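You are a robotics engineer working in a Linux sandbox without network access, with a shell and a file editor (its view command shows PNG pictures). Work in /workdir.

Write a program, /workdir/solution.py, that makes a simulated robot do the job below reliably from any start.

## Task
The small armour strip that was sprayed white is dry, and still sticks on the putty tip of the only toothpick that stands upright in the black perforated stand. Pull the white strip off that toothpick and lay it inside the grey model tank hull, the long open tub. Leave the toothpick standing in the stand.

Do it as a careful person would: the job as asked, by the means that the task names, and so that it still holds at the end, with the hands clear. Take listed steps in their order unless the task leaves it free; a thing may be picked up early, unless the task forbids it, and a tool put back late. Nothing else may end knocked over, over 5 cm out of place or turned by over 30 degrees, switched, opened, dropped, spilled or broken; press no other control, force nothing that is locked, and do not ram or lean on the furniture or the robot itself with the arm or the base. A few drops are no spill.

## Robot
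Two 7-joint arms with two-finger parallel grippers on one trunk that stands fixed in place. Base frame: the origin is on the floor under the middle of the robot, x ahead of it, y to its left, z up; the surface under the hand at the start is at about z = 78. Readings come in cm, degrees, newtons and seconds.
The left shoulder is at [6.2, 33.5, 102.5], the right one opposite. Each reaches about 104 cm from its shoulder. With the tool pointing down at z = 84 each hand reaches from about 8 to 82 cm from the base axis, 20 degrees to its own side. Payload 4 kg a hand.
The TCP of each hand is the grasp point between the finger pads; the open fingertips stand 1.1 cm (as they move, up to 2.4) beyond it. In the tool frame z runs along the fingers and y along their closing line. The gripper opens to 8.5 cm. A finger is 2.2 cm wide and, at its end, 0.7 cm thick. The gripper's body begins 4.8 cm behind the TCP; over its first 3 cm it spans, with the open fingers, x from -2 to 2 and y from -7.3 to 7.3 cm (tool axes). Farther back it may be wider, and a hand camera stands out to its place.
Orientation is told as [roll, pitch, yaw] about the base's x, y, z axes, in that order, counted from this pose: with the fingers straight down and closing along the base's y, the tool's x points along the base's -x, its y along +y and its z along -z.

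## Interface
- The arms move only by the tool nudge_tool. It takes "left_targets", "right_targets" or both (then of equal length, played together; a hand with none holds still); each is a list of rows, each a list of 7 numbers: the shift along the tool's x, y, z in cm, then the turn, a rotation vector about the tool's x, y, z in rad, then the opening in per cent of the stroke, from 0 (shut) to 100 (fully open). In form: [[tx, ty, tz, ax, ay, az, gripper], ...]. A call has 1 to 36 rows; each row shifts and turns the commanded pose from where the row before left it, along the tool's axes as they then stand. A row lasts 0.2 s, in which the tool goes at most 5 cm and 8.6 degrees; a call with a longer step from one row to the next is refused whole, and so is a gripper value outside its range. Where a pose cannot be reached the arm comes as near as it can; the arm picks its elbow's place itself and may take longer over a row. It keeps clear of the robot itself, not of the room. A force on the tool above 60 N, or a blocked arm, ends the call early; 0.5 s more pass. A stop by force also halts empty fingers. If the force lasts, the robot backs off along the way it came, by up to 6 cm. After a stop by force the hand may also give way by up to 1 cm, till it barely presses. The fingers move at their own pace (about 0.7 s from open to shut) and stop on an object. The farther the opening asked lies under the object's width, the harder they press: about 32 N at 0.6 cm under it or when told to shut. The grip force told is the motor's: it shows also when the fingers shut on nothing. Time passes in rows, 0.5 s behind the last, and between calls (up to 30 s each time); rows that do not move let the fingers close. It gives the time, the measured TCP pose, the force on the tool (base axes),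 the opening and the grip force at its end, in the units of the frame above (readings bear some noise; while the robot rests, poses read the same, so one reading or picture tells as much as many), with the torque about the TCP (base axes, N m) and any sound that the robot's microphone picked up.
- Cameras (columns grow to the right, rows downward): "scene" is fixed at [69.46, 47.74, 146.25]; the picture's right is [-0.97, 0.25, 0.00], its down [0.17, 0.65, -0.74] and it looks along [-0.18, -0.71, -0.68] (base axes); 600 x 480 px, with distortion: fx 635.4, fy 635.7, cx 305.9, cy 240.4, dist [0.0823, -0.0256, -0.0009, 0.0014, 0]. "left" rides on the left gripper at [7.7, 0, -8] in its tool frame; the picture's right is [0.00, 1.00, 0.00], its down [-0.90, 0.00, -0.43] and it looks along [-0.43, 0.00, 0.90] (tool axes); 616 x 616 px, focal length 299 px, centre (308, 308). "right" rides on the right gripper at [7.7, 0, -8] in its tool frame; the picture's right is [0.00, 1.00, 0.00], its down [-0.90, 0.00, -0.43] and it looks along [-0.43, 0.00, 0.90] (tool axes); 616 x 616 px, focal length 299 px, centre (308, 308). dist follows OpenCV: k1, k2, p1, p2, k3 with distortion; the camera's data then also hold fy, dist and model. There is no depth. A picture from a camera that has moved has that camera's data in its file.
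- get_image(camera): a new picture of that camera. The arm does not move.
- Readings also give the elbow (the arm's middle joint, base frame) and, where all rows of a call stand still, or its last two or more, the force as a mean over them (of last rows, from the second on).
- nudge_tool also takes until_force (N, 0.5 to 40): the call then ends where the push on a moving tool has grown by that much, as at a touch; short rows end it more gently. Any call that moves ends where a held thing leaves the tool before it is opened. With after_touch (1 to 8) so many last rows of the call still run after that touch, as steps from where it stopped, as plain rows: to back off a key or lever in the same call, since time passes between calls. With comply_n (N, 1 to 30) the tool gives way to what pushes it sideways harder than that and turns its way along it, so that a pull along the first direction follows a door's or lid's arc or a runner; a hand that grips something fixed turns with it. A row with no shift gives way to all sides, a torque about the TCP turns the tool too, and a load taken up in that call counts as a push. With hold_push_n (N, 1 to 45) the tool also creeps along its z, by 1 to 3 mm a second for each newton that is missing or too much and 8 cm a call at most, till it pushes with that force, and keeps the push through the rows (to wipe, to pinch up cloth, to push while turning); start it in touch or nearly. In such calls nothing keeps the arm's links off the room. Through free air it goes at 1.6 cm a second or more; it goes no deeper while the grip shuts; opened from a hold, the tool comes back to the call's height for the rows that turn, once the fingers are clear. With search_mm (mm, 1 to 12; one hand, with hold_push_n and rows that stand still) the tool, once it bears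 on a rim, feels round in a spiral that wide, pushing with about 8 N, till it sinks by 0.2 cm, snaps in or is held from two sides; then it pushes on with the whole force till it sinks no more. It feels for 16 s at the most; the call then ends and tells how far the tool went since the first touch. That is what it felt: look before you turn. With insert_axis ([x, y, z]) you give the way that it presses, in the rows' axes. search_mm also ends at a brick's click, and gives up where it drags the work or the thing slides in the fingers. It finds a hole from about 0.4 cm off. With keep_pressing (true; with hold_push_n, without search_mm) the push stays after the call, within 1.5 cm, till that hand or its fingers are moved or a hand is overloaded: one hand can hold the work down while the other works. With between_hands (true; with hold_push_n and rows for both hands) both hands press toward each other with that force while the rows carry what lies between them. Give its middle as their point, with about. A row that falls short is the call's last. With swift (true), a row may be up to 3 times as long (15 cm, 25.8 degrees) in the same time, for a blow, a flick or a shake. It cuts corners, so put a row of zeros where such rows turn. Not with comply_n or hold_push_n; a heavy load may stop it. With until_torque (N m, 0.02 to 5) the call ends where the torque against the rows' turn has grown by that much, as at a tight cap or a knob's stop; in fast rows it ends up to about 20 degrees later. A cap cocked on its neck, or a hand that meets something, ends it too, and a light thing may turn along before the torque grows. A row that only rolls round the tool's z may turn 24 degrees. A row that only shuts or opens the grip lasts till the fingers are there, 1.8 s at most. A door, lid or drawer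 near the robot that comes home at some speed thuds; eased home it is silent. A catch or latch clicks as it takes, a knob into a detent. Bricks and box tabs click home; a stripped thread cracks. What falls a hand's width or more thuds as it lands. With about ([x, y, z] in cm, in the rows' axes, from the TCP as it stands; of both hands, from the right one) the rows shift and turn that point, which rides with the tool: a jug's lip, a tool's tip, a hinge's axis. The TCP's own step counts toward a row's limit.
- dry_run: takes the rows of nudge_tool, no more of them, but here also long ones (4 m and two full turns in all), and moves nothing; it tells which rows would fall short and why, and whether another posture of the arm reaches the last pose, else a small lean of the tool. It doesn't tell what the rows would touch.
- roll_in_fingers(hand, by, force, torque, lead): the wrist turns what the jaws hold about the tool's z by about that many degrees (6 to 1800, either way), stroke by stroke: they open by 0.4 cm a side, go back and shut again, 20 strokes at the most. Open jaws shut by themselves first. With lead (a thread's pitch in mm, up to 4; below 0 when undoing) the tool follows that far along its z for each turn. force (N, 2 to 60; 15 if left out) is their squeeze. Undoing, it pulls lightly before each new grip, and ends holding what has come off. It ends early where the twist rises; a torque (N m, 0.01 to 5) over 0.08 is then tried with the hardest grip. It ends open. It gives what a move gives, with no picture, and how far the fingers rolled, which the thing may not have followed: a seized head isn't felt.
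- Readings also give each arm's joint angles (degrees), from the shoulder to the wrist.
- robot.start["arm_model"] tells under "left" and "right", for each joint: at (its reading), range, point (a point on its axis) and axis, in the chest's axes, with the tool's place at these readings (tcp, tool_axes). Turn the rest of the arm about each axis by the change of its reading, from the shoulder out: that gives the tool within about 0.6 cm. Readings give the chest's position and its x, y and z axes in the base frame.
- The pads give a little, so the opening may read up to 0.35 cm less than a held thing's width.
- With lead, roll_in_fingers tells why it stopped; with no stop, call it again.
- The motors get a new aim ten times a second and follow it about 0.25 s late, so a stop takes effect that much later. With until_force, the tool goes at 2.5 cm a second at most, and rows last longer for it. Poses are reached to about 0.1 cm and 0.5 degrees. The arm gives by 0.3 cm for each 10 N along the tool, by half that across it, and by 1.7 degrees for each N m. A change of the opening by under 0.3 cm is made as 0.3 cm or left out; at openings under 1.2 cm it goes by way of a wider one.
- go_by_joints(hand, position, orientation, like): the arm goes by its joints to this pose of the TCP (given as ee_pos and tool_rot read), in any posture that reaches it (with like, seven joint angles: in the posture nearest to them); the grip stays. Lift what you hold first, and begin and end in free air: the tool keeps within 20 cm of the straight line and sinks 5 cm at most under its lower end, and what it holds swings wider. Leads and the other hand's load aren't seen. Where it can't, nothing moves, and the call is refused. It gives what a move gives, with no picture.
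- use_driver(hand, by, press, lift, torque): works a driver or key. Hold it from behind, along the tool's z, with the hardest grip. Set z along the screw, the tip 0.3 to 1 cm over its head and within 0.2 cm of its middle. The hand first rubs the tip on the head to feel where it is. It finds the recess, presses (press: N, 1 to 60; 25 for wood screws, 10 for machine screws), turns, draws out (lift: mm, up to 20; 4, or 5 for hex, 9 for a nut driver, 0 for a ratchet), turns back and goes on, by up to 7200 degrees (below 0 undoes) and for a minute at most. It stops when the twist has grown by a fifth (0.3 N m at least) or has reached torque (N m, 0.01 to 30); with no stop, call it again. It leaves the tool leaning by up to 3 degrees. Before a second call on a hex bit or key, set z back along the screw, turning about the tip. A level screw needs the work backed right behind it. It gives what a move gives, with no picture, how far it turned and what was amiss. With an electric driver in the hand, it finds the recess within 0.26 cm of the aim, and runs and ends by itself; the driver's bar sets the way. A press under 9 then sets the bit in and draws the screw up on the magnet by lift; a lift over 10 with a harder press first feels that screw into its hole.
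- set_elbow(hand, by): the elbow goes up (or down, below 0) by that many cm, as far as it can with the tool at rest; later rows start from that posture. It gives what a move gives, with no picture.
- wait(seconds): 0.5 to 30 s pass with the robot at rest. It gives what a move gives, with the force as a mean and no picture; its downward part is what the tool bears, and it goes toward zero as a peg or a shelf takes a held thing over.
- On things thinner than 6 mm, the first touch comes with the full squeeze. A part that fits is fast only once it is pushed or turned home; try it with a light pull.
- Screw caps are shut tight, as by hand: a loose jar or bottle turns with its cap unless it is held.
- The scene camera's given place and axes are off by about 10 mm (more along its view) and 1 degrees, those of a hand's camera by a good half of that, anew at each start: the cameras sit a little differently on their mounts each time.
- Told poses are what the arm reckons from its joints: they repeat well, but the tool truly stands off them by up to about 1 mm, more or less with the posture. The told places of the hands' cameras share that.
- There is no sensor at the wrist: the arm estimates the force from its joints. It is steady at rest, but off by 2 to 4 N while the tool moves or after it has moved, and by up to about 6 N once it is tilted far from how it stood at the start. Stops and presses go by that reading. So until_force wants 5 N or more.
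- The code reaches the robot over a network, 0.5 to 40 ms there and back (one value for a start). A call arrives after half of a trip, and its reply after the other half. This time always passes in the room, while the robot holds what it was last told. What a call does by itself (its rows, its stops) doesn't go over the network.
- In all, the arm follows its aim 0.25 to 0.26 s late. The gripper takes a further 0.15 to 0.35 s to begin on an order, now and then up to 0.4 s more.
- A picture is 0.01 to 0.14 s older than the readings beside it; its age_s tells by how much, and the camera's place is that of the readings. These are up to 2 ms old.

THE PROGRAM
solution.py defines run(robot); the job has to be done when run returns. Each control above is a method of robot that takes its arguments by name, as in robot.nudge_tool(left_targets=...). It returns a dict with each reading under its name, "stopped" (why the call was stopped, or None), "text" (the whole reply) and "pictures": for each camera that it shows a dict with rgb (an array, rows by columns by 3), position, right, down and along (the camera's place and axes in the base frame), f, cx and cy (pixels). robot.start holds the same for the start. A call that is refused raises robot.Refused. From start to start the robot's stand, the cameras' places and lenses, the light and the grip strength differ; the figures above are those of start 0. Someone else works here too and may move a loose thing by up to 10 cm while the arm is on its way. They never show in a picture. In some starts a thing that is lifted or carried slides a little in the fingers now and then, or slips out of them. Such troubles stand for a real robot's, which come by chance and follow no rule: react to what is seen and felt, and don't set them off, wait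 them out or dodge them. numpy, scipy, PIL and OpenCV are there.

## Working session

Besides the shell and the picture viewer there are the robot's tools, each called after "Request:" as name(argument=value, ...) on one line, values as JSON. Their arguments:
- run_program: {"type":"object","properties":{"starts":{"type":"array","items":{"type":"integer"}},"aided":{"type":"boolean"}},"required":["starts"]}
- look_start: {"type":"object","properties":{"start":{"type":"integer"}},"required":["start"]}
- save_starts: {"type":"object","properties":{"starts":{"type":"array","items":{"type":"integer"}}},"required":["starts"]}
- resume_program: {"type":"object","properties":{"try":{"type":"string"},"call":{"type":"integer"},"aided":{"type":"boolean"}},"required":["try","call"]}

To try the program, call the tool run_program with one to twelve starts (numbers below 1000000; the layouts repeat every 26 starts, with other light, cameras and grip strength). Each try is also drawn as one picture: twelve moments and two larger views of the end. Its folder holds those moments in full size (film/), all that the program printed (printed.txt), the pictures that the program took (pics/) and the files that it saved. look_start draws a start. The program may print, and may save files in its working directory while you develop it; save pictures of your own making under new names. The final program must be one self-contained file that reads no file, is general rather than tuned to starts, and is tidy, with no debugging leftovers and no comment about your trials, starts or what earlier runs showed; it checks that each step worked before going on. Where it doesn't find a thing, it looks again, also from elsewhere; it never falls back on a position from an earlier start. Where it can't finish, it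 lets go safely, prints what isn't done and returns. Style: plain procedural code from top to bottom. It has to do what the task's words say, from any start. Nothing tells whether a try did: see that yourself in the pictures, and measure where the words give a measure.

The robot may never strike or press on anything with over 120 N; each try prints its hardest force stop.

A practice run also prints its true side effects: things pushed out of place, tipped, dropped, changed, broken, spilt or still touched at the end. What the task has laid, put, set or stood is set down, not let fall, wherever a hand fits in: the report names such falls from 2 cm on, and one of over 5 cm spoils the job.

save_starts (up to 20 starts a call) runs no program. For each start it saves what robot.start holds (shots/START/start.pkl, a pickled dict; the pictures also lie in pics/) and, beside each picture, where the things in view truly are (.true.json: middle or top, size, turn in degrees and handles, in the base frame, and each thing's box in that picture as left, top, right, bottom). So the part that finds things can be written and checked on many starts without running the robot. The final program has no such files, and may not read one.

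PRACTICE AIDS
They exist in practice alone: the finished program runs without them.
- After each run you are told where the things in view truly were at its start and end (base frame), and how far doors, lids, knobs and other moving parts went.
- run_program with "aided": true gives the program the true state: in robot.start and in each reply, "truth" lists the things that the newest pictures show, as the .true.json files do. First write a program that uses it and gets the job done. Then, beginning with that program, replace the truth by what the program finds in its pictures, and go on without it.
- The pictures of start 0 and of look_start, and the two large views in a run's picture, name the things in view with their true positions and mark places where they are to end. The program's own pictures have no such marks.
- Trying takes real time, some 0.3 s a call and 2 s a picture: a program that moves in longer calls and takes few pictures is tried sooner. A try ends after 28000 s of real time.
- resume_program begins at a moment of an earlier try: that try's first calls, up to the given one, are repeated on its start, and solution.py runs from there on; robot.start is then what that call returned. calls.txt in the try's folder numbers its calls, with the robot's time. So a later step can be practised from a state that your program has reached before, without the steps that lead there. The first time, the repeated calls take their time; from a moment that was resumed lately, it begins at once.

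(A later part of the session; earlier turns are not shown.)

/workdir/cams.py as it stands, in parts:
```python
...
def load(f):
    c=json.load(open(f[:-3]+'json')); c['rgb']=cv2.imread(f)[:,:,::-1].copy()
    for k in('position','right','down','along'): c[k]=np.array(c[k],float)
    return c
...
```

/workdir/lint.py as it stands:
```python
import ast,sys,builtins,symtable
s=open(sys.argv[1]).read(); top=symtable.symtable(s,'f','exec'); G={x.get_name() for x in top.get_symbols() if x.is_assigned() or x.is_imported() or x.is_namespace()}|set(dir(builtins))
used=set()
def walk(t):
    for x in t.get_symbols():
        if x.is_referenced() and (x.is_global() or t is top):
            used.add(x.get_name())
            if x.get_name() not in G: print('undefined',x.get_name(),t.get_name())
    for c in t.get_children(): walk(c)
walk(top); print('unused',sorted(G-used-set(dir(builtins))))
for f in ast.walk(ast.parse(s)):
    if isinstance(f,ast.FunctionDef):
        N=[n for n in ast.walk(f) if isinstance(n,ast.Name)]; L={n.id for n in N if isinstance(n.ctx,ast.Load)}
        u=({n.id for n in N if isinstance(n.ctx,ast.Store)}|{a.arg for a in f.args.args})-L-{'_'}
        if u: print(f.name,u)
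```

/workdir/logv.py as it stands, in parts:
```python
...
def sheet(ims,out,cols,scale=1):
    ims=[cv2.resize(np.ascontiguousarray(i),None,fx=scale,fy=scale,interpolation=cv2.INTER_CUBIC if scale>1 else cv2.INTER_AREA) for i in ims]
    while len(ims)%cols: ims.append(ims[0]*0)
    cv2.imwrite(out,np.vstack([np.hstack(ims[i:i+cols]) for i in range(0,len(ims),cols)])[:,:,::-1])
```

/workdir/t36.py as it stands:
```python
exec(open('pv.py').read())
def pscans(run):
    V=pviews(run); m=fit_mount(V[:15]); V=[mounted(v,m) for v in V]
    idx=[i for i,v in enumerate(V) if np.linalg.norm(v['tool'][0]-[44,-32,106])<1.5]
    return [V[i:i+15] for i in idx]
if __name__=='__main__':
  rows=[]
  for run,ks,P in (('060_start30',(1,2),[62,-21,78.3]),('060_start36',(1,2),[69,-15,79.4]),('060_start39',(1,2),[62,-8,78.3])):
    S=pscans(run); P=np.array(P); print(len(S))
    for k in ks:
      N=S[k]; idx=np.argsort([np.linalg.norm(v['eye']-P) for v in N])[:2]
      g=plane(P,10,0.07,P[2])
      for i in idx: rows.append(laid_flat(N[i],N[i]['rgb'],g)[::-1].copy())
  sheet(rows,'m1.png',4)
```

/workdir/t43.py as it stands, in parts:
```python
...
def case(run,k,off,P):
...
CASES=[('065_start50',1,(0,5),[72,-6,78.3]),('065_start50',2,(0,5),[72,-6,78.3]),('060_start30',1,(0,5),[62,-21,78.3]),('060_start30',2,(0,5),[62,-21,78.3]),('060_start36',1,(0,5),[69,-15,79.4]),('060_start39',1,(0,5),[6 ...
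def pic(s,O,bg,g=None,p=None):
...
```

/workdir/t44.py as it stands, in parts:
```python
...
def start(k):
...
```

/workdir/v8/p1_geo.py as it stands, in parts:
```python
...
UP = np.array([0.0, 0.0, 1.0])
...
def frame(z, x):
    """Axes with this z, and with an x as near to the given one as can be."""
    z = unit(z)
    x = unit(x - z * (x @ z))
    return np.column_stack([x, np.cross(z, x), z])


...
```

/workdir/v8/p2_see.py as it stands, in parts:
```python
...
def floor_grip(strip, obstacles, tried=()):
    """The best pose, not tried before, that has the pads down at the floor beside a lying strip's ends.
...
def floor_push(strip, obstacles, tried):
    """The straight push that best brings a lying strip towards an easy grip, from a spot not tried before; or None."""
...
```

Request:
run_program(starts=[64,65,66,67,68,69,70,71])

```text
start 64: the program ran to its end; ended at 172 s after 121 calls; force stops 0; side effects: none; picture: runs/069_start64/film.png
truly, at the start (base frame, cm): toothpick with putty middle [74.5, -21.9, 81.3], turned -10.0 degrees; airbrush needle stop middle [54.5, -10.5, 93.9], turned to 0.0 degrees (shut 0.0, open 270.0); braided air hose middle [57.3, -33.0, 79.9]; airbrush trigger middle [60.5, -4.7, 92.0], turned to -0.0 degrees (shut 0.0, open 22.0); airbrush middle [59.1, -5.5, 90.8], turned -134.0 degrees; airbrush cup lid middle [63.0, -22.5, 78.5], turned -90.0 degrees; model stowage box middle [56.0, 20.0, 79.0], turned -80.0 degrees; airbrush holder middle [57.7, -8.6, 85.2], turned -90.0 degrees; painted armour strip middle [73.4, -21.6, 84.3], turned -10.0 degrees; long side armour plate middle [55.3, 26.9, 78.2], turned -84.0 degrees; spray-out pot middle [73.0, -33.0, 82.3], turned -90.0 degrees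; mixing cup middle [64.0, 23.5, 80.0], turned -90.0 degrees; perforated parts stand middle [72.0, -19.4, 79.2], turned -90.0 degrees; mixing cup middle [63.0, 29.5, 80.0], turned -90.0 degrees; model tank hull middle [68.0, 12.4, 79.6], turned -90.0 degrees; short side armour plate middle [56.3, 34.7, 78.2], turned -98.0 degrees
truly, at the end (base frame, cm): toothpick with putty middle [74.5, -21.9, 81.3], turned -11.0 degrees; airbrush trigger middle [60.5, -4.7, 92.0], turned to -0.0 degrees (shut 0.0, open 22.0); airbrush middle [59.1, -5.5, 90.8], turned -134.0 degrees; paint jar cap middle [72.0, 24.5, 82.6], turned -98.0 degrees; model tank hull middle [68.0, 12.4, 79.6], turned -90.0 degrees; mixing cup middle [64.0, 23.5, 80.0], turned -90.0 degrees; paint jar middle [72.0, 24.5, 80.5], turned -98.0 degrees; paint jar cap middle [73.2, 30.3, 82.6], turned -86.0 degrees; model stowage box middle [56.0, 20.0, 79.0], turned -80.0 degrees; airbrush needle stop middle [54.5, -10.5, 93.9], turned to 0.0 degrees (shut 0.0, open 270.0); toothpick with putty middle [64.9, 1.1, 78.3], turned 59.0 degrees; mixing cup middle [63.0, 29.5, 80.0], turned -90.0 degrees; paint jar middle [73.2, 30.3, 80.5], turned -86.0 degrees; small bent armour plate middle [67.4, -0.9, 78.5], turned 59.0 degrees; painted armour strip middle [63.0, -0.2, 78.5], turned 10.0 degrees; paint jar cap middle [72.0, 36.1, 82.6], turned -74.0 degrees
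truly, parts that move: airbrush needle stop turns from 0 (shut) to 270 (open) degrees: 0 at the start, 0 to 0 on the way, 0 at the end; airbrush trigger turns from 0 (shut) to 22 (open) degrees: -0 at the start, -0 to -0 on the way, -0 at the end; pressure knob turns from 0 (shut) to 300 (open) degrees: 150 at the start, 150 to 150 on the way, 150 at the end; shaker cup slides from 0 (shut) to 4 (open) mm: -0 at the start, -0 to -0 on the way, -0 at the end; compressor switch turns from -12 (shut) to 12 (open) degrees: 12 at the start, 12 to 12 on the way, 12 at the end; turntable platter turns from 0 (shut) to 360 (open) degrees: 0 at the start, 0 to 0 on the way, 0 at the end; extractor switch turns from -12 (shut) to 12 (open) degrees: -12 at the start, -12 to -12 on the way, -12 at the end
Not done: the strip isn't laid in the hull; it fell to [63. -0. 78.], where the hand can't get at it.

start 65: the program ran to its end; ended at 123 s after 84 calls; force stops 0; side effects: none; picture: runs/069_start65/film.png
truly, at the start (base frame, cm): toothpick with putty middle [74.5, -16.9, 81.3], turned -10.0 degrees; airbrush needle stop middle [54.5, -5.5, 93.9], turned to 0.0 degrees (shut 0.0, open 270.0); braided air hose middle [57.3, -28.0, 79.9]; airbrush trigger middle [60.5, 0.3, 92.0], turned to -0.0 degrees (shut 0.0, open 22.0); airbrush middle [59.1, -0.5, 90.8], turned -134.0 degrees; airbrush cup lid middle [63.0, -17.5, 78.5], turned -90.0 degrees; model stowage box middle [56.0, 25.0, 79.0], turned -80.0 degrees; painted armour strip middle [73.4, -16.6, 84.3], turned -10.0 degrees; spray-out pot middle [73.0, -28.0, 82.3], turned -90.0 degrees; airbrush holder middle [57.7, -3.6, 85.2], turned -90.0 degrees; long side armour plate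 middle [55.3, 31.9, 78.2], turned -84.0 degrees; pressure knob middle [64.5, -58.0, 91.6], turned to 150.0 degrees (shut 0.0, open 300.0); mixing cup middle [64.0, 28.5, 80.0], turned -90.0 degrees; perforated parts stand middle [72.0, -14.4, 79.2], turned -90.0 degrees; plastic test spoon middle [73.3, -39.9, 78.4], turned 2.0 degrees; mixing cup middle [63.0, 34.5, 80.0], turned -90.0 degrees
truly, at the end (base frame, cm): toothpick with putty middle [74.4, -16.9, 81.3], turned -11.0 degrees; painted armour strip middle [67.1, 15.2, 78.5], turned -86.0 degrees; model tank hull middle [68.0, 17.4, 79.6], turned -90.0 degrees; airbrush trigger middle [60.5, 0.3, 92.0], turned to -0.0 degrees (shut 0.0, open 22.0); airbrush middle [59.1, -0.5, 90.8], turned -134.0 degrees; toothpick with putty middle [64.9, 6.1, 78.3], turned 59.0 degrees; small bent armour plate middle [67.4, 4.1, 78.5], turned 59.0 degrees; paint jar cap middle [72.0, 29.5, 82.6], turned -98.0 degrees; mixing cup middle [64.0, 28.5, 80.0], turned -90.0 degrees; model stowage box middle [56.0, 25.0, 79.0], turned -80.0 degrees; paint jar middle [72.0, 29.5, 80.5], turned -98.0 degrees; airbrush needle stop middle [54.5, -5.5, 93.9], turned to 0.0 degrees (shut 0.0, open 270.0); mixing cup middle [63.0, 34.5, 80.0], turned -90.0 degrees; paint jar cap middle [73.2, 35.3, 82.6], turned -86.0 degrees; long side armour plate middle [55.3, 31.9, 78.2], turned -84.0 degrees; airbrush holder middle [57.7, -3.6, 85.2], turned -90.0 degrees
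truly, parts that move: airbrush needle stop turns from 0 (shut) to 270 (open) degrees: 0 at the start, 0 to 0 on the way, 0 at the end; airbrush trigger turns from 0 (shut) to 22 (open) degrees: -0 at the start, -0 to -0 on the way, -0 at the end; pressure knob turns from 0 (shut) to 300 (open) degrees: 150 at the start, 150 to 150 on the way, 150 at the end; compressor switch turns from -12 (shut) to 12 (open) degrees: 12 at the start, 12 to 12 on the way, 12 at the end; shaker cup slides from 0 (shut) to 4 (open) mm: -0 at the start, -0 to -0 on the way, -0 at the end; turntable platter turns from 0 (shut) to 360 (open) degrees: 0 at the start, 0 to 0 on the way, 0 at the end; extractor switch turns from -12 (shut) to 12 (open) degrees: -12 at the start, -12 to -12 on the way, -12 at the end
The strip lies in the hull.

start 66: the program ran to its end; ended at 122 s after 84 calls; force stops 0; side effects: none; picture: runs/069_start66/film.png
truly, at the start (base frame, cm): toothpick with putty middle [69.5, -16.9, 81.3], turned -10.0 degrees; airbrush needle stop middle [49.5, -5.5, 93.9], turned to 0.0 degrees (shut 0.0, open 270.0); airbrush trigger middle [55.5, 0.4, 92.0], turned to -0.0 degrees (shut 0.0, open 22.0); airbrush middle [54.1, -0.5, 90.8], turned -134.0 degrees; model stowage box middle [51.0, 25.0, 79.0], turned -80.0 degrees; mixing cup middle [59.0, 28.5, 80.0], turned -90.0 degrees; model tank hull middle [63.0, 17.4, 79.6], turned -90.0 degrees; paint jar cap middle [67.0, 29.5, 82.6], turned -98.0 degrees; long side armour plate middle [50.3, 31.9, 78.2], turned -84.0 degrees; mixing cup middle [58.0, 34.5, 80.0], turned -90.0 degrees; toothpick with putty middle [59.9, 6.1, 78.3], turned 59.0 degrees; paint jar middle [67.0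, 29.5, 80.5], turned -98.0 degrees; small bent armour plate middle [62.4, 4.1, 78.5], turned 59.0 degrees; paint jar cap middle [68.2, 35.3, 82.6], turned -86.0 degrees; braided air hose middle [52.3, -28.0, 79.9]; short side armour plate middle [51.3, 39.7, 78.2], turned -98.0 degrees
truly, at the end (base frame, cm): toothpick with putty middle [69.4, -16.9, 81.3], turned -10.0 degrees; painted armour strip middle [61.8, 14.9, 78.5], turned -68.0 degrees; model tank hull middle [63.0, 17.4, 79.6], turned -90.0 degrees; airbrush trigger middle [55.5, 0.4, 92.0], turned to -0.0 degrees (shut 0.0, open 22.0); airbrush middle [54.1, -0.5, 90.8], turned -134.0 degrees; toothpick with putty middle [59.9, 6.1, 78.3], turned 59.0 degrees; small bent armour plate middle [62.4, 4.1, 78.5], turned 59.0 degrees; paint jar cap middle [67.0, 29.5, 82.6], turned -98.0 degrees; mixing cup middle [59.0, 28.5, 80.0], turned -90.0 degrees; paint jar middle [67.0, 29.5, 80.5], turned -98.0 degrees; model stowage box middle [51.0, 25.0, 79.0], turned -80.0 degrees; paint jar cap middle [68.2, 35.3, 82.6], turned -86.0 degrees; airbrush needle stop middle [49.5, -5.5, 93.9], turned to 0.0 degrees (shut 0.0, open 270.0); mixing cup middle [58.0, 34.5, 80.0], turned -90.0 degrees; paint jar middle [68.2, 35.3, 80.5], turned -86.0 degrees; long side armour plate middle [50.3, 31.9, 78.2], turned -84.0 degrees
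truly, parts that move: airbrush needle stop turns from 0 (shut) to 270 (open) degrees: 0 at the start, 0 to 0 on the way, 0 at the end; airbrush trigger turns from 0 (shut) to 22 (open) degrees: -0 at the start, -0 to -0 on the way, -0 at the end; pressure knob turns from 0 (shut) to 300 (open) degrees: 150 at the start, 150 to 150 on the way, 150 at the end; compressor switch turns from -12 (shut) to 12 (open) degrees: 12 at the start, 12 to 12 on the way, 12 at the end; shaker cup slides from 0 (shut) to 4 (open) mm: -0 at the start, -0 to -0 on the way, -0 at the end; turntable platter turns from 0 (shut) to 360 (open) degrees: 0 at the start, 0 to 0 on the way, 0 at the end
The strip lies in the hull.

start 67: the program ran to its end; ended at 138 s after 86 calls; force stops 0; side effects: none; picture: runs/069_start67/film.png
truly, at the start (base frame, cm): toothpick with putty middle [74.5, -21.9, 81.3], turned -10.0 degrees; airbrush needle stop middle [54.5, -10.5, 93.9], turned to 0.0 degrees (shut 0.0, open 270.0); braided air hose middle [57.3, -33.0, 79.9]; airbrush trigger middle [60.5, -4.7, 92.0], turned to -0.0 degrees (shut 0.0, open 22.0); airbrush middle [59.1, -5.5, 90.8], turned -134.0 degrees; airbrush cup lid middle [63.0, -22.5, 78.5], turned -90.0 degrees; spray-out pot middle [73.0, -33.0, 82.3], turned -90.0 degrees; pressure knob middle [64.5, -63.0, 91.6], turned to 150.0 degrees (shut 0.0, open 300.0); painted armour strip middle [73.4, -21.6, 84.3], turned -10.0 degrees; plastic test spoon middle [73.3, -44.9, 78.4], turned 2.0 degrees; airbrush holder middle [57.7, -8.6, 85.2], turned -90.0 degrees; perforated parts stand middle [72.0, -19.4, 79.2], turned -90.0 degrees; cleaner bottle cap middle [85.0, -33.5, 88.9], turned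 -82.0 degrees; plastic test spoon middle [73.3, -49.9, 78.4], turned -2.0 degrees; model stowage box middle [56.0, 20.0, 79.0], turned -80.0 degrees; cleaner bottle middle [85.0, -33.5, 83.7], turned -82.0 degrees
truly, at the end (base frame, cm): toothpick with putty middle [74.4, -21.9, 81.3], turned -12.0 degrees; painted armour strip middle [67.3, 9.9, 78.5], turned -107.0 degrees; model tank hull middle [68.1, 12.4, 79.6], turned -90.0 degrees; airbrush trigger middle [60.5, -4.7, 92.0], turned to -0.0 degrees (shut 0.0, open 22.0); airbrush middle [59.1, -5.5, 90.8], turned -134.0 degrees; toothpick with putty middle [64.9, 1.1, 78.3], turned 59.0 degrees; small bent armour plate middle [67.4, -0.9, 78.5], turned 59.0 degrees; paint jar cap middle [72.0, 24.5, 82.6], turned -98.0 degrees; mixing cup middle [64.0, 23.5, 80.0], turned -90.0 degrees; model stowage box middle [56.0, 20.0, 79.0], turned -80.0 degrees; paint jar middle [72.0, 24.5, 80.5], turned -98.0 degrees; paint jar cap middle [73.2, 30.3, 82.6], turned -86.0 degrees; airbrush needle stop middle [54.5, -10.5, 93.9], turned to 0.0 degrees (shut 0.0, open 270.0); mixing cup middle [63.0, 29.5, 80.0], turned -90.0 degrees; paint jar middle [73.2, 30.3, 80.5], turned -86.0 degrees; long side armour plate middle [55.3, 26.9, 78.2], turned -84.0 degrees
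truly, parts that move: airbrush needle stop turns from 0 (shut) to 270 (open) degrees: 0 at the start, 0 to 0 on the way, 0 at the end; airbrush trigger turns from 0 (shut) to 22 (open) degrees: -0 at the start, -0 to -0 on the way, -0 at the end; pressure knob turns from 0 (shut) to 300 (open) degrees: 150 at the start, 150 to 150 on the way, 150 at the end; shaker cup slides from 0 (shut) to 4 (open) mm: -0 at the start, -0 to -0 on the way, -0 at the end; turntable platter turns from 0 (shut) to 360 (open) degrees: 0 at the start, 0 to 0 on the way, 0 at the end; extractor switch turns from -12 (shut) to 12 (open) degrees: -12 at the start, -12 to -12 on the way, -12 at the end
The strip lies in the hull.

start 68: the program ran to its end; ended at 124 s after 84 calls; force stops 0; side effects: none; picture: runs/069_start68/film.png
truly, at the start (base frame, cm): toothpick with putty middle [74.5, -16.9, 81.3], turned -10.0 degrees; airbrush needle stop middle [54.5, -5.5, 93.9], turned to 0.0 degrees (shut 0.0, open 270.0); braided air hose middle [57.3, -28.0, 79.9]; airbrush trigger middle [60.5, 0.3, 92.0], turned to -0.0 degrees (shut 0.0, open 22.0); airbrush middle [59.1, -0.5, 90.8], turned -134.0 degrees; airbrush cup lid middle [63.0, -17.5, 78.5], turned -90.0 degrees; painted armour strip middle [73.4, -16.6, 84.3], turned -10.0 degrees; spray-out pot middle [73.0, -28.0, 82.3], turned -90.0 degrees; airbrush holder middle [57.7, -3.6, 85.2], turned -90.0 degrees; model stowage box middle [56.0, 25.0, 79.0], turned -80.0 degrees; perforated parts stand middle [72.0, -14.4, 79.2], turned -90.0 degrees; long side armour plate middle [55.3, 31.9, 78.2], turned -84.0 degrees; plastic test spoon middle [73.3, -39.9, 78.4], turned 2.0 degrees;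 pressure knob middle [64.5, -58.0, 91.6], turned to 150.0 degrees (shut 0.0, open 300.0); mixing cup middle [64.0, 28.5, 80.0], turned -90.0 degrees; toothpick with putty middle [64.9, 6.1, 78.3], turned 59.0 degrees
truly, at the end (base frame, cm): toothpick with putty middle [74.5, -16.9, 81.3], turned -10.0 degrees; painted armour strip middle [67.6, 15.5, 78.5], turned -119.0 degrees; model tank hull middle [68.1, 17.5, 79.6], turned -90.0 degrees; airbrush trigger middle [60.5, 0.3, 92.0], turned to -0.0 degrees (shut 0.0, open 22.0); airbrush middle [59.1, -0.5, 90.8], turned -134.0 degrees; toothpick with putty middle [64.9, 6.1, 78.3], turned 59.0 degrees; small bent armour plate middle [67.4, 4.1, 78.5], turned 59.0 degrees; paint jar cap middle [72.0, 29.5, 82.6], turned -98.0 degrees; mixing cup middle [64.0, 28.5, 80.0], turned -90.0 degrees; model stowage box middle [56.0, 25.0, 79.0], turned -80.0 degrees; paint jar middle [72.0, 29.5, 80.5], turned -98.0 degrees; mixing cup middle [63.0, 34.5, 80.0], turned -90.0 degrees; airbrush needle stop middle [54.5, -5.5, 93.9], turned to 0.0 degrees (shut 0.0, open 270.0); paint jar cap middle [73.2, 35.3, 82.6], turned -86.0 degrees; long side armour plate middle [55.3, 31.9, 78.2], turned -84.0 degrees; paint jar middle [73.2, 35.3, 80.5], turned -86.0 degrees
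truly, parts that move: airbrush needle stop turns from 0 (shut) to 270 (open) degrees: 0 at the start, 0 to 0 on the way, 0 at the end; airbrush trigger turns from 0 (shut) to 22 (open) degrees: -0 at the start, -0 to -0 on the way, -0 at the end; pressure knob turns from 0 (shut) to 300 (open) degrees: 150 at the start, 150 to 150 on the way, 150 at the end; compressor switch turns from -12 (shut) to 12 (open) degrees: 12 at the start, 12 to 12 on the way, 12 at the end; shaker cup slides from 0 (shut) to 4 (open) mm: -0 at the start, -0 to -0 on the way, -0 at the end; turntable platter turns from 0 (shut) to 360 (open) degrees: 0 at the start, 0 to 0 on the way, 0 at the end; extractor switch turns from -12 (shut) to 12 (open) degrees: -12 at the start, -12 to -12 on the way, -12 at the end
The strip lies in the hull.

start 69: the program ran to its end; ended at 126 s after 84 calls; force stops 0; side effects: none; picture: runs/069_start69/film.png
truly, at the start (base frame, cm): toothpick with putty middle [69.5, -16.9, 81.3], turned -10.0 degrees; airbrush needle stop middle [49.5, -5.5, 93.9], turned to 0.0 degrees (shut 0.0, open 270.0); braided air hose middle [52.3, -28.0, 79.9]; airbrush trigger middle [55.5, 0.4, 92.0], turned to -0.0 degrees (shut 0.0, open 22.0); airbrush middle [54.1, -0.5, 90.8], turned -134.0 degrees; airbrush cup lid middle [58.0, -17.5, 78.5], turned -90.0 degrees; painted armour strip middle [68.4, -16.6, 84.3], turned -10.0 degrees; spray-out pot middle [68.0, -28.0, 82.3], turned -90.0 degrees; airbrush holder middle [52.7, -3.6, 85.2], turned -90.0 degrees; perforated parts stand middle [67.0, -14.4, 79.2], turned -90.0 degrees; plastic test spoon middle [68.3, -39.9, 78.4], turned 2.0 degrees; model stowage box middle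 [51.0, 25.0, 79.0], turned -80.0 degrees; cleaner bottle cap middle [80.0, -28.5, 88.9], turned -82.0 degrees; pressure knob middle [59.5, -58.0, 91.6], turned to 150.0 degrees (shut 0.0, open 300.0); plastic test spoon middle [68.3, -44.9, 78.4], turned -2.0 degrees; toothpick with putty middle [59.9, 6.1, 78.3], turned 59.0 degrees
truly, at the end (base frame, cm): toothpick with putty middle [69.4, -16.9, 81.3], turned -10.0 degrees; model tank hull middle [63.1, 17.4, 79.6], turned -90.0 degrees; painted armour strip middle [62.3, 16.0, 78.5], turned -118.0 degrees; airbrush trigger middle [55.5, 0.4, 92.0], turned to -0.0 degrees (shut 0.0, open 22.0); airbrush middle [54.1, -0.5, 90.8], turned -134.0 degrees; toothpick with putty middle [59.9, 6.1, 78.3], turned 59.0 degrees; paint jar cap middle [67.0, 29.5, 82.6], turned -98.0 degrees; small bent armour plate middle [62.4, 4.1, 78.5], turned 59.0 degrees; mixing cup middle [59.0, 28.5, 80.0], turned -90.0 degrees; paint jar middle [67.0, 29.5, 80.5], turned -98.0 degrees; model stowage box middle [51.0, 25.0, 79.0], turned -80.0 degrees; paint jar cap middle [68.2, 35.3, 82.6], turned -86.0 degrees; mixing cup middle [58.0, 34.5, 80.0], turned -90.0 degrees; paint jar middle [68.2, 35.3, 80.5], turned -86.0 degrees; long side armour plate middle [50.3, 31.9, 78.2], turned -84.0 degrees; airbrush holder middle [52.7, -3.6, 85.2], turned -90.0 degrees
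truly, parts that move: airbrush needle stop turns from 0 (shut) to 270 (open) degrees: 0 at the start, 0 to 0 on the way, 0 at the end; airbrush trigger turns from 0 (shut) to 22 (open) degrees: -0 at the start, -0 to -0 on the way, -0 at the end; pressure knob turns from 0 (shut) to 300 (open) degrees: 150 at the start, 150 to 150 on the way, 150 at the end; compressor switch turns from -12 (shut) to 12 (open) degrees: 12 at the start, 12 to 12 on the way, 12 at the end; shaker cup slides from 0 (shut) to 4 (open) mm: -0 at the start, -0 to -0 on the way, -0 at the end; turntable platter turns from 0 (shut) to 360 (open) degrees: 0 at the start, 0 to 0 on the way, 0 at the end; extractor switch turns from -12 (shut) to 12 (open) degrees: -12 at the start, -12 to -12 on the way, -12 at the end
The strip lies in the hull.

start 70: the program ran to its end; ended at 125 s after 84 calls; force stops 0; side effects: none; picture: runs/069_start70/film.png
truly, at the start (base frame, cm): toothpick with putty middle [74.5, -16.9, 81.3], turned -10.0 degrees; airbrush needle stop middle [54.5, -5.5, 93.9], turned to 0.0 degrees (shut 0.0, open 270.0); airbrush trigger middle [60.5, 0.3, 92.0], turned to -0.0 degrees (shut 0.0, open 22.0); airbrush middle [59.1, -0.5, 90.8], turned -134.0 degrees; model stowage box middle [56.0, 25.0, 79.0], turned -80.0 degrees; braided air hose middle [57.3, -28.0, 79.9]; long side armour plate middle [55.3, 31.9, 78.2], turned -84.0 degrees; airbrush holder middle [57.7, -3.6, 85.2], turned -90.0 degrees; mixing cup middle [64.0, 28.5, 80.0], turned -90.0 degrees; airbrush cup lid middle [63.0, -17.5, 78.5], turned -90.0 degrees; toothpick with putty middle [64.9, 6.1, 78.3], turned 59.0 degrees; model tank hull middle [68.0, 17.4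, 79.6], turned -90.0 degrees; mixing cup middle [63.0, 34.5, 80.0], turned -90.0 degrees; small bent armour plate middle [67.4, 4.1, 78.5], turned 59.0 degrees; painted armour strip middle [73.4, -16.6, 84.3], turned -10.0 degrees; paint jar cap middle [72.0, 29.5, 82.6], turned -98.0 degrees
truly, at the end (base frame, cm): toothpick with putty middle [74.5, -16.9, 81.3], turned -11.0 degrees; painted armour strip middle [67.5, 15.1, 78.5], turned -93.0 degrees; model tank hull middle [68.0, 17.4, 79.6], turned -90.0 degrees; airbrush trigger middle [60.5, 0.3, 92.0], turned to -0.0 degrees (shut 0.0, open 22.0); airbrush middle [59.1, -0.5, 90.8], turned -134.0 degrees; toothpick with putty middle [64.9, 6.1, 78.3], turned 59.0 degrees; small bent armour plate middle [67.4, 4.1, 78.5], turned 59.0 degrees; paint jar cap middle [72.0, 29.5, 82.6], turned -98.0 degrees; mixing cup middle [64.0, 28.5, 80.0], turned -90.0 degrees; model stowage box middle [56.0, 25.0, 79.0], turned -80.0 degrees; paint jar middle [72.0, 29.5, 80.5], turned -98.0 degrees; airbrush needle stop middle [54.5, -5.5, 93.9], turned to 0.0 degrees (shut 0.0, open 270.0); mixing cup middle [63.0, 34.5, 80.0], turned -90.0 degrees; paint jar cap middle [73.2, 35.3, 82.6], turned -86.0 degrees; long side armour plate middle [55.3, 31.9, 78.2], turned -84.0 degrees; airbrush holder middle [57.7, -3.6, 85.2], turned -90.0 degrees
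truly, parts that move: airbrush needle stop turns from 0 (shut) to 270 (open) degrees: 0 at the start, 0 to 0 on the way, 0 at the end; airbrush trigger turns from 0 (shut) to 22 (open) degrees: -0 at the start, -0 to -0 on the way, -0 at the end; pressure knob turns from 0 (shut) to 300 (open) degrees: 150 at the start, 150 to 150 on the way, 150 at the end; compressor switch turns from -12 (shut) to 12 (open) degrees: 12 at the start, 12 to 12 on the way, 12 at the end; shaker cup slides from 0 (shut) to 4 (open) mm: -0 at the start, -0 to -0 on the way, -0 at the end; turntable platter turns from 0 (shut) to 360 (open) degrees: 0 at the start, 0 to 0 on the way, 0 at the end; extractor switch turns from -12 (shut) to 12 (open) degrees: -12 at the start, -12 to -12 on the way, -12 at the end
The strip lies in the hull.

start 71: the program ran to its end; ended at 122 s after 84 calls; force stops 0; side effects: none; picture: runs/069_start71/film.png
truly, at the start (base frame, cm): toothpick with putty middle [69.5, -16.9, 81.3], turned -10.0 degrees; airbrush needle stop middle [49.5, -5.5, 93.9], turned to 0.0 degrees (shut 0.0, open 270.0); braided air hose middle [52.3, -28.0, 79.9]; airbrush trigger middle [55.5, 0.4, 92.0], turned to -0.0 degrees (shut 0.0, open 22.0); airbrush middle [54.1, -0.5, 90.8], turned -134.0 degrees; airbrush cup lid middle [58.0, -17.5, 78.5], turned -90.0 degrees; painted armour strip middle [68.4, -16.6, 84.3], turned -10.0 degrees; spray-out pot middle [68.0, -28.0, 82.3], turned -90.0 degrees; airbrush holder middle [52.7, -3.6, 85.2], turned -90.0 degrees; perforated parts stand middle [67.0, -14.4, 79.2], turned -90.0 degrees; model stowage box middle [51.0, 25.0, 79.0], turned -80.0 degrees; cleaner bottle cap middle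 [80.0, -28.5, 88.9], turned -82.0 degrees; long side armour plate middle [50.3, 31.9, 78.2], turned -84.0 degrees; mixing cup middle [59.0, 28.5, 80.0], turned -90.0 degrees; plastic test spoon middle [68.3, -39.9, 78.4], turned 2.0 degrees; model tank hull middle [63.0, 17.4, 79.6], turned -90.0 degrees
truly, at the end (base frame, cm): toothpick with putty middle [69.5, -17.0, 81.3], turned -10.0 degrees; painted armour strip middle [62.3, 15.3, 78.5], turned -105.0 degrees; model tank hull middle [63.0, 17.5, 79.6], turned -90.0 degrees; airbrush trigger middle [55.5, 0.4, 92.0], turned to -0.0 degrees (shut 0.0, open 22.0); airbrush middle [54.1, -0.5, 90.8], turned -134.0 degrees; toothpick with putty middle [59.9, 6.1, 78.3], turned 59.0 degrees; small bent armour plate middle [62.4, 4.1, 78.5], turned 59.0 degrees; paint jar cap middle [67.0, 29.5, 82.6], turned -98.0 degrees; mixing cup middle [59.0, 28.5, 80.0], turned -90.0 degrees; paint jar middle [67.0, 29.5, 80.5], turned -98.0 degrees; model stowage box middle [51.0, 25.0, 79.0], turned -80.0 degrees; paint jar cap middle [68.2, 35.3, 82.6], turned -86.0 degrees; mixing cup middle [58.0, 34.5, 80.0], turned -90.0 degrees; airbrush needle stop middle [49.5, -5.5, 93.9], turned to 0.0 degrees (shut 0.0, open 270.0); paint jar middle [68.2, 35.3, 80.5], turned -86.0 degrees; long side armour plate middle [50.3, 31.9, 78.2], turned -84.0 degrees
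truly, parts that move: airbrush needle stop turns from 0 (shut) to 270 (open) degrees: 0 at the start, 0 to 0 on the way, 0 at the end; airbrush trigger turns from 0 (shut) to 22 (open) degrees: -0 at the start, -0 to -0 on the way, -0 at the end; pressure knob turns from 0 (shut) to 300 (open) degrees: 150 at the start, 150 to 150 on the way, 150 at the end; compressor switch turns from -12 (shut) to 12 (open) degrees: 12 at the start, 12 to 12 on the way, 12 at the end; shaker cup slides from 0 (shut) to 4 (open) mm: -0 at the start, -0 to -0 on the way, -0 at the end; turntable platter turns from 0 (shut) to 360 (open) degrees: 0 at the start, 0 to 0 on the way, 0 at the end; extractor switch turns from -12 (shut) to 12 (open) degrees: -12 at the start, -12 to -12 on the way, -12 at the end
The strip lies in the hull.
```

View /workdir/runs/069_start64/film.png

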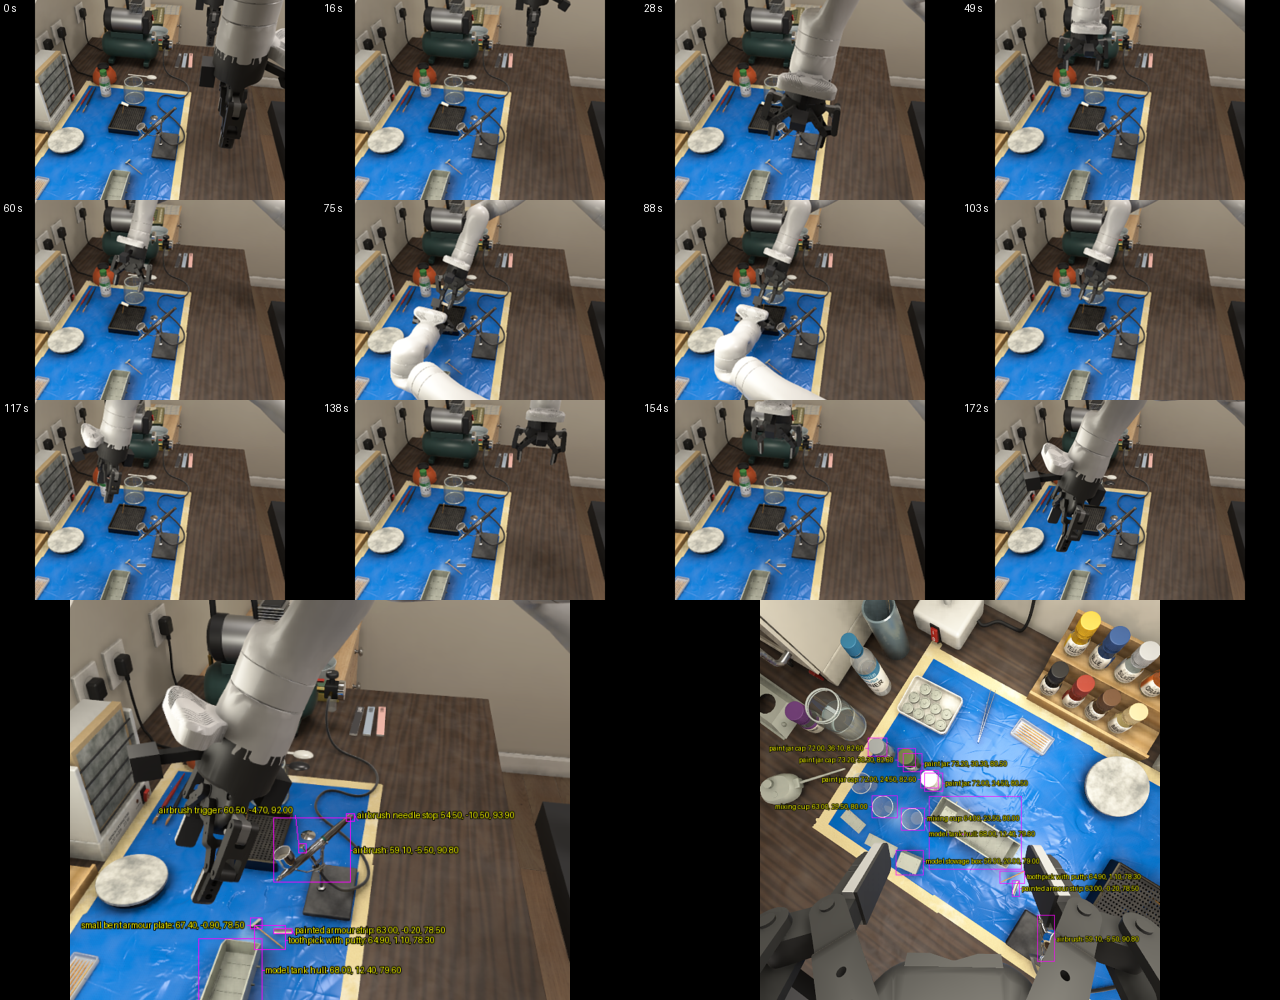

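```bash
cd /workdir && awk 'NR>=68 && NR<=82 {printf "%s:%s%s ", $1,$2,substr($4,1,1)}' runs/069_start64/calls.txt; echo; python3 - <<'E'
exec(open('/workdir/t43.py').read())
s,O,bg=case('069_start64',1,(0,0),[74,0,85])
t=time.time(); g=floor_grip(s,O,[]); print(s,g['score'],g['axes'][:,2])
sheet([pic(s,O,bg)],"m1.png",1,1.2)
E
```

```text
68:92.8n 69:95.5n 70:98.7n 71:98.7g 72:102.9n 73:110.2n 74:111.8n 75:113.3n 76:115.0n 77:116.7n 78:118.6n 79:121.4n 80:121.4g 81:123.4n 82:123.4g 
{'centre': array([62.83, -0.15, 78.2 ]), 'axis': array([0.99, 0.16, 0.  ]), 'length': np.float32(2.745086)} -5.529369079614213 [ 0.04 -0.27 -0.96]
```

View /workdir/m1.png

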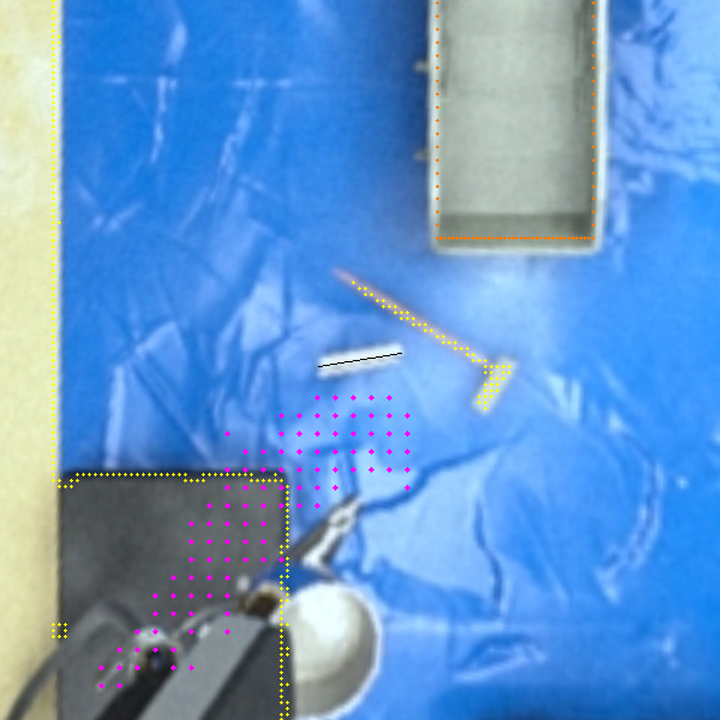

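```bash
cd /workdir && python3 - <<'E'
import pickle
st=pickle.load(open('shots/0/start.pkl','rb'))
for h in('left','right'):
    m=st['arm_model'][h]; print(h,[(j['at'],j['range']) for j in m['joints']] if 'joints' in m else m)
E
sed -n 1,40p kin.py | cut -c1-220
cat > var4.py <<'E'
_over=overreach; HAND=['right']
def overreach(hand,p,a): return _over(HAND[0],p,a)
_ua=upright_axes
def upright_axes(c):
    return _ua(c) if HAND[0]=='right' else [frame(-UP, s) for s in (np.cross(c, UP), np.cross(UP, c))]
def plan_fetch(s,ob,tried):
    for h in('right','left'):
        HAND[0]=h; g=floor_grip(s,ob,tried)
        if g['possible']: return g,None
    for h in('right','left'):
        HAND[0]=h; p=floor_push(s,ob,tried)
        if p: return None,p
    return None,None
E
S="[10,13,19,21,28,29,30,33,34,35,42,44,45,54,56,58,65,68,70,72,73,74,75,81,91,93,98,100,105,106,117,119]"; time timeout 570 python3 t44.py a "$S" var4.py
python3 - <<'E'
exec(open('/workdir/t43.py').read()); exec(open('/workdir/var4.py').read())
for c in [('069_start64',1,(0,0),[74,0,85]),('066_start50',1,(0,5),[76,5,85])]+CASES[:2]:
    s,O,bg=case(*c); HAND[0]='left'; g=floor_grip(s,O,[]); p=None if g['possible'] else floor_push(s,O,[])
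    print(c[0],g['possible'],round(g['score'],2),g['axes'][:,2],g['axes'][:,0],p and (p['end']-p['start'],p['axes'][:,2]))
E
```

```text
left {'at': [21.51, 24.41, -17.85, 80.02, 7.51, 76.81, 140.5], 'range': [[-175.0, 175.0], [-126.0, 126.0], [-175.0, 175.0], [2.0, 145.0], [-175.0, 175.0], [-117.0, 117.0], [-175.0, 175.0]], 'point': [[6.0, 33.0, -12.84], [6.2, 33.5, 0.0], [14.52, 30.91, 19.16], [22.22, 27.22, 38.4], [37.47, 13.8, 33.69], [45.4, 7.22, 31.26], [45.38, 7.23, 14.52]], 'axis': [[0.0, 0.0, -1.0], [0.3666, 0.9304, 0.0], [0.3844, -0.1515, 0.9106], [0.6086, 0.7833, -0.1266], [0.7502, -0.62, -0.2295], [0.6372, 0.7707, 0.0006], [-0.0007, 0.0014, -1.0]], 'slides': [False, False, False, False, False, False, False], 'tcp': [45.37, 7.25, 0.31], 'tool_axes': [[-1.0, 0.0014, 0.0007], [0.0014, 1.0, 0.0014], [-0.0007, 0.0014, -1.0]]}
right {'at': [-28.74, 30.13, -66.07, 82.28, 27.42, 85.16, 143.47], 'range': [[-175.0, 175.0], [-126.0, 126.0], [-175.0, 175.0], [2.0, 145.0], [-175.0, 175.0], [-117.0, 117.0], [-175.0, 175.0]], 'point': [[6.0, -33.0, -12.84], [5.74, -33.47, 0.0], [14.69, -39.11, 18.2], [23.64, -43.72, 36.68], [39.98, -30.85, 35.19], [48.44, -24.54, 34.28], [48.41, -24.54, 17.54]], 'axis': [[0.0, 0.0, 1.0], [0.4809, 0.8768, 0.0], [-0.4401, 0.2414, -0.8649], [-0.4981, 0.7358, 0.4588], [-0.7994, -0.5946, 0.0856], [-0.5968, 0.8024, -0.0001], [0.001, 0.0008, 1.0]], 'slides': [False, False, False, False, False, False, False], 'tcp': [48.4, -24.55, 3.33], 'tool_axes': [[-1.0, -0.002, 0.001], [-0.002, 1.0, -0.0008], [-0.001, -0.0008, -1.0]]}
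import pickle,numpy as np
from scipy.spatial.transform import Rotation as Rot
st=pickle.load(open('shots/0/start.pkl','rb')); AM=st['arm_model']; CH=np.array(st['chest position'])
def fk(h,q):
    m=AM[h]; R=np.eye(3); t=np.zeros(3); pts=[]
    for i in range(7):
        p=np.array(m['point'][i]); pts.append(R@p+t+CH)
        Q=Rot.from_rotvec(np.array(m['axis'][i])*np.radians(q[i]-m['at'][i])).as_matrix()
        t=t+R@(p-Q@p); R=R@Q
    return R@np.array(m['tcp'])+t+CH, R@np.array(m['tool_axes']).T, np.array(pts)
if __name__=='__main__':
    np.set_printoptions(precision=2,suppress=True)
    for h in AM:
        P=np.array(AM[h]['point']); print(np.linalg.norm(np.diff(P,axis=0),axis=1),np.linalg.norm(P[5]-AM[h]['tcp']),P[1]+CH)
    p,R,pts=fk('left',[13.6, 57.0, -13.3, 21.3, -16.0, 91.1, 82.8]);print(p,pts)
[('pG', 3), ('ppG', 1), ('G', 1)]
stuck [(10, ''), (13, ''), (19, ''), (21, 'p'), (28, 'p'), (29, ''), (30, 'pp'), (33, ''), (35, ''), (42, ''), (44, ''), (54, ''), (56, ''), (58, ''), (68, ''), (70, 'pppp'), (72, ''), (73, ''), (74, 'p'), (75, ''), (81, ''), (91, 'ppp'), (98, ''), (100, 'p'), (105, ''), (106, ''), (117, 'p')] 27 t [ 9.2  17.47 65.89]
069_start64 False -4.95 [ 0.06 -0.4  -0.91] [ 0.14 -0.9   0.41] None
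066_start50 False -4.89 [ 0.  0. -1.] [ 0.49 -0.87  0.  ] None
065_start50 False -4.29 [ 0.07 -0.33 -0.94] [-0.19  0.92 -0.34] None
065_start50 False -4.14 [ 0.08 -0.26 -0.96] [ 0.3  -0.91  0.28] None
real	3m42.743s
user	7m6.177s
sys	0m0.885s
```

View /workdir/m1.png

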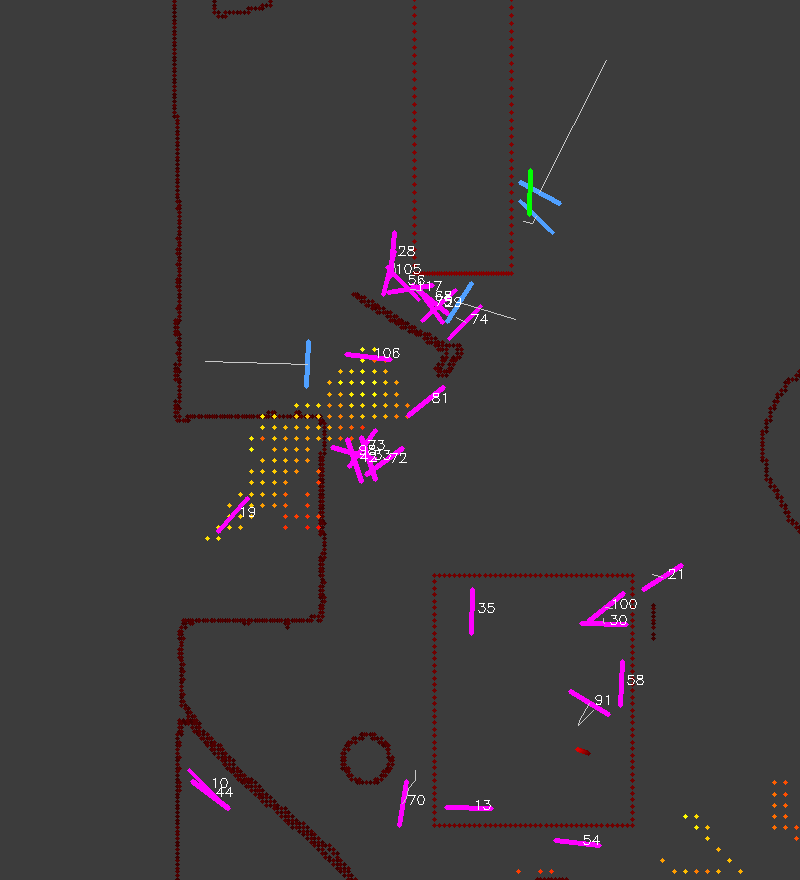

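```bash
cd /workdir && cmp solution.py runs/069_start71/solution.py && cmp solution.py runs/067_start52/solution.py && echo "identical to the tried file" && python3 lint.py solution.py; cat runs/067_start*/printed.txt runs/069_start*/printed.txt | sort | uniq -c
```

```text
identical to the tried file
unused ['run']
      1 Not done: the strip isn't laid in the hull; it fell to [63. -0. 78.], where the hand can't get at it.
     19 The strip lies in the hull.
```

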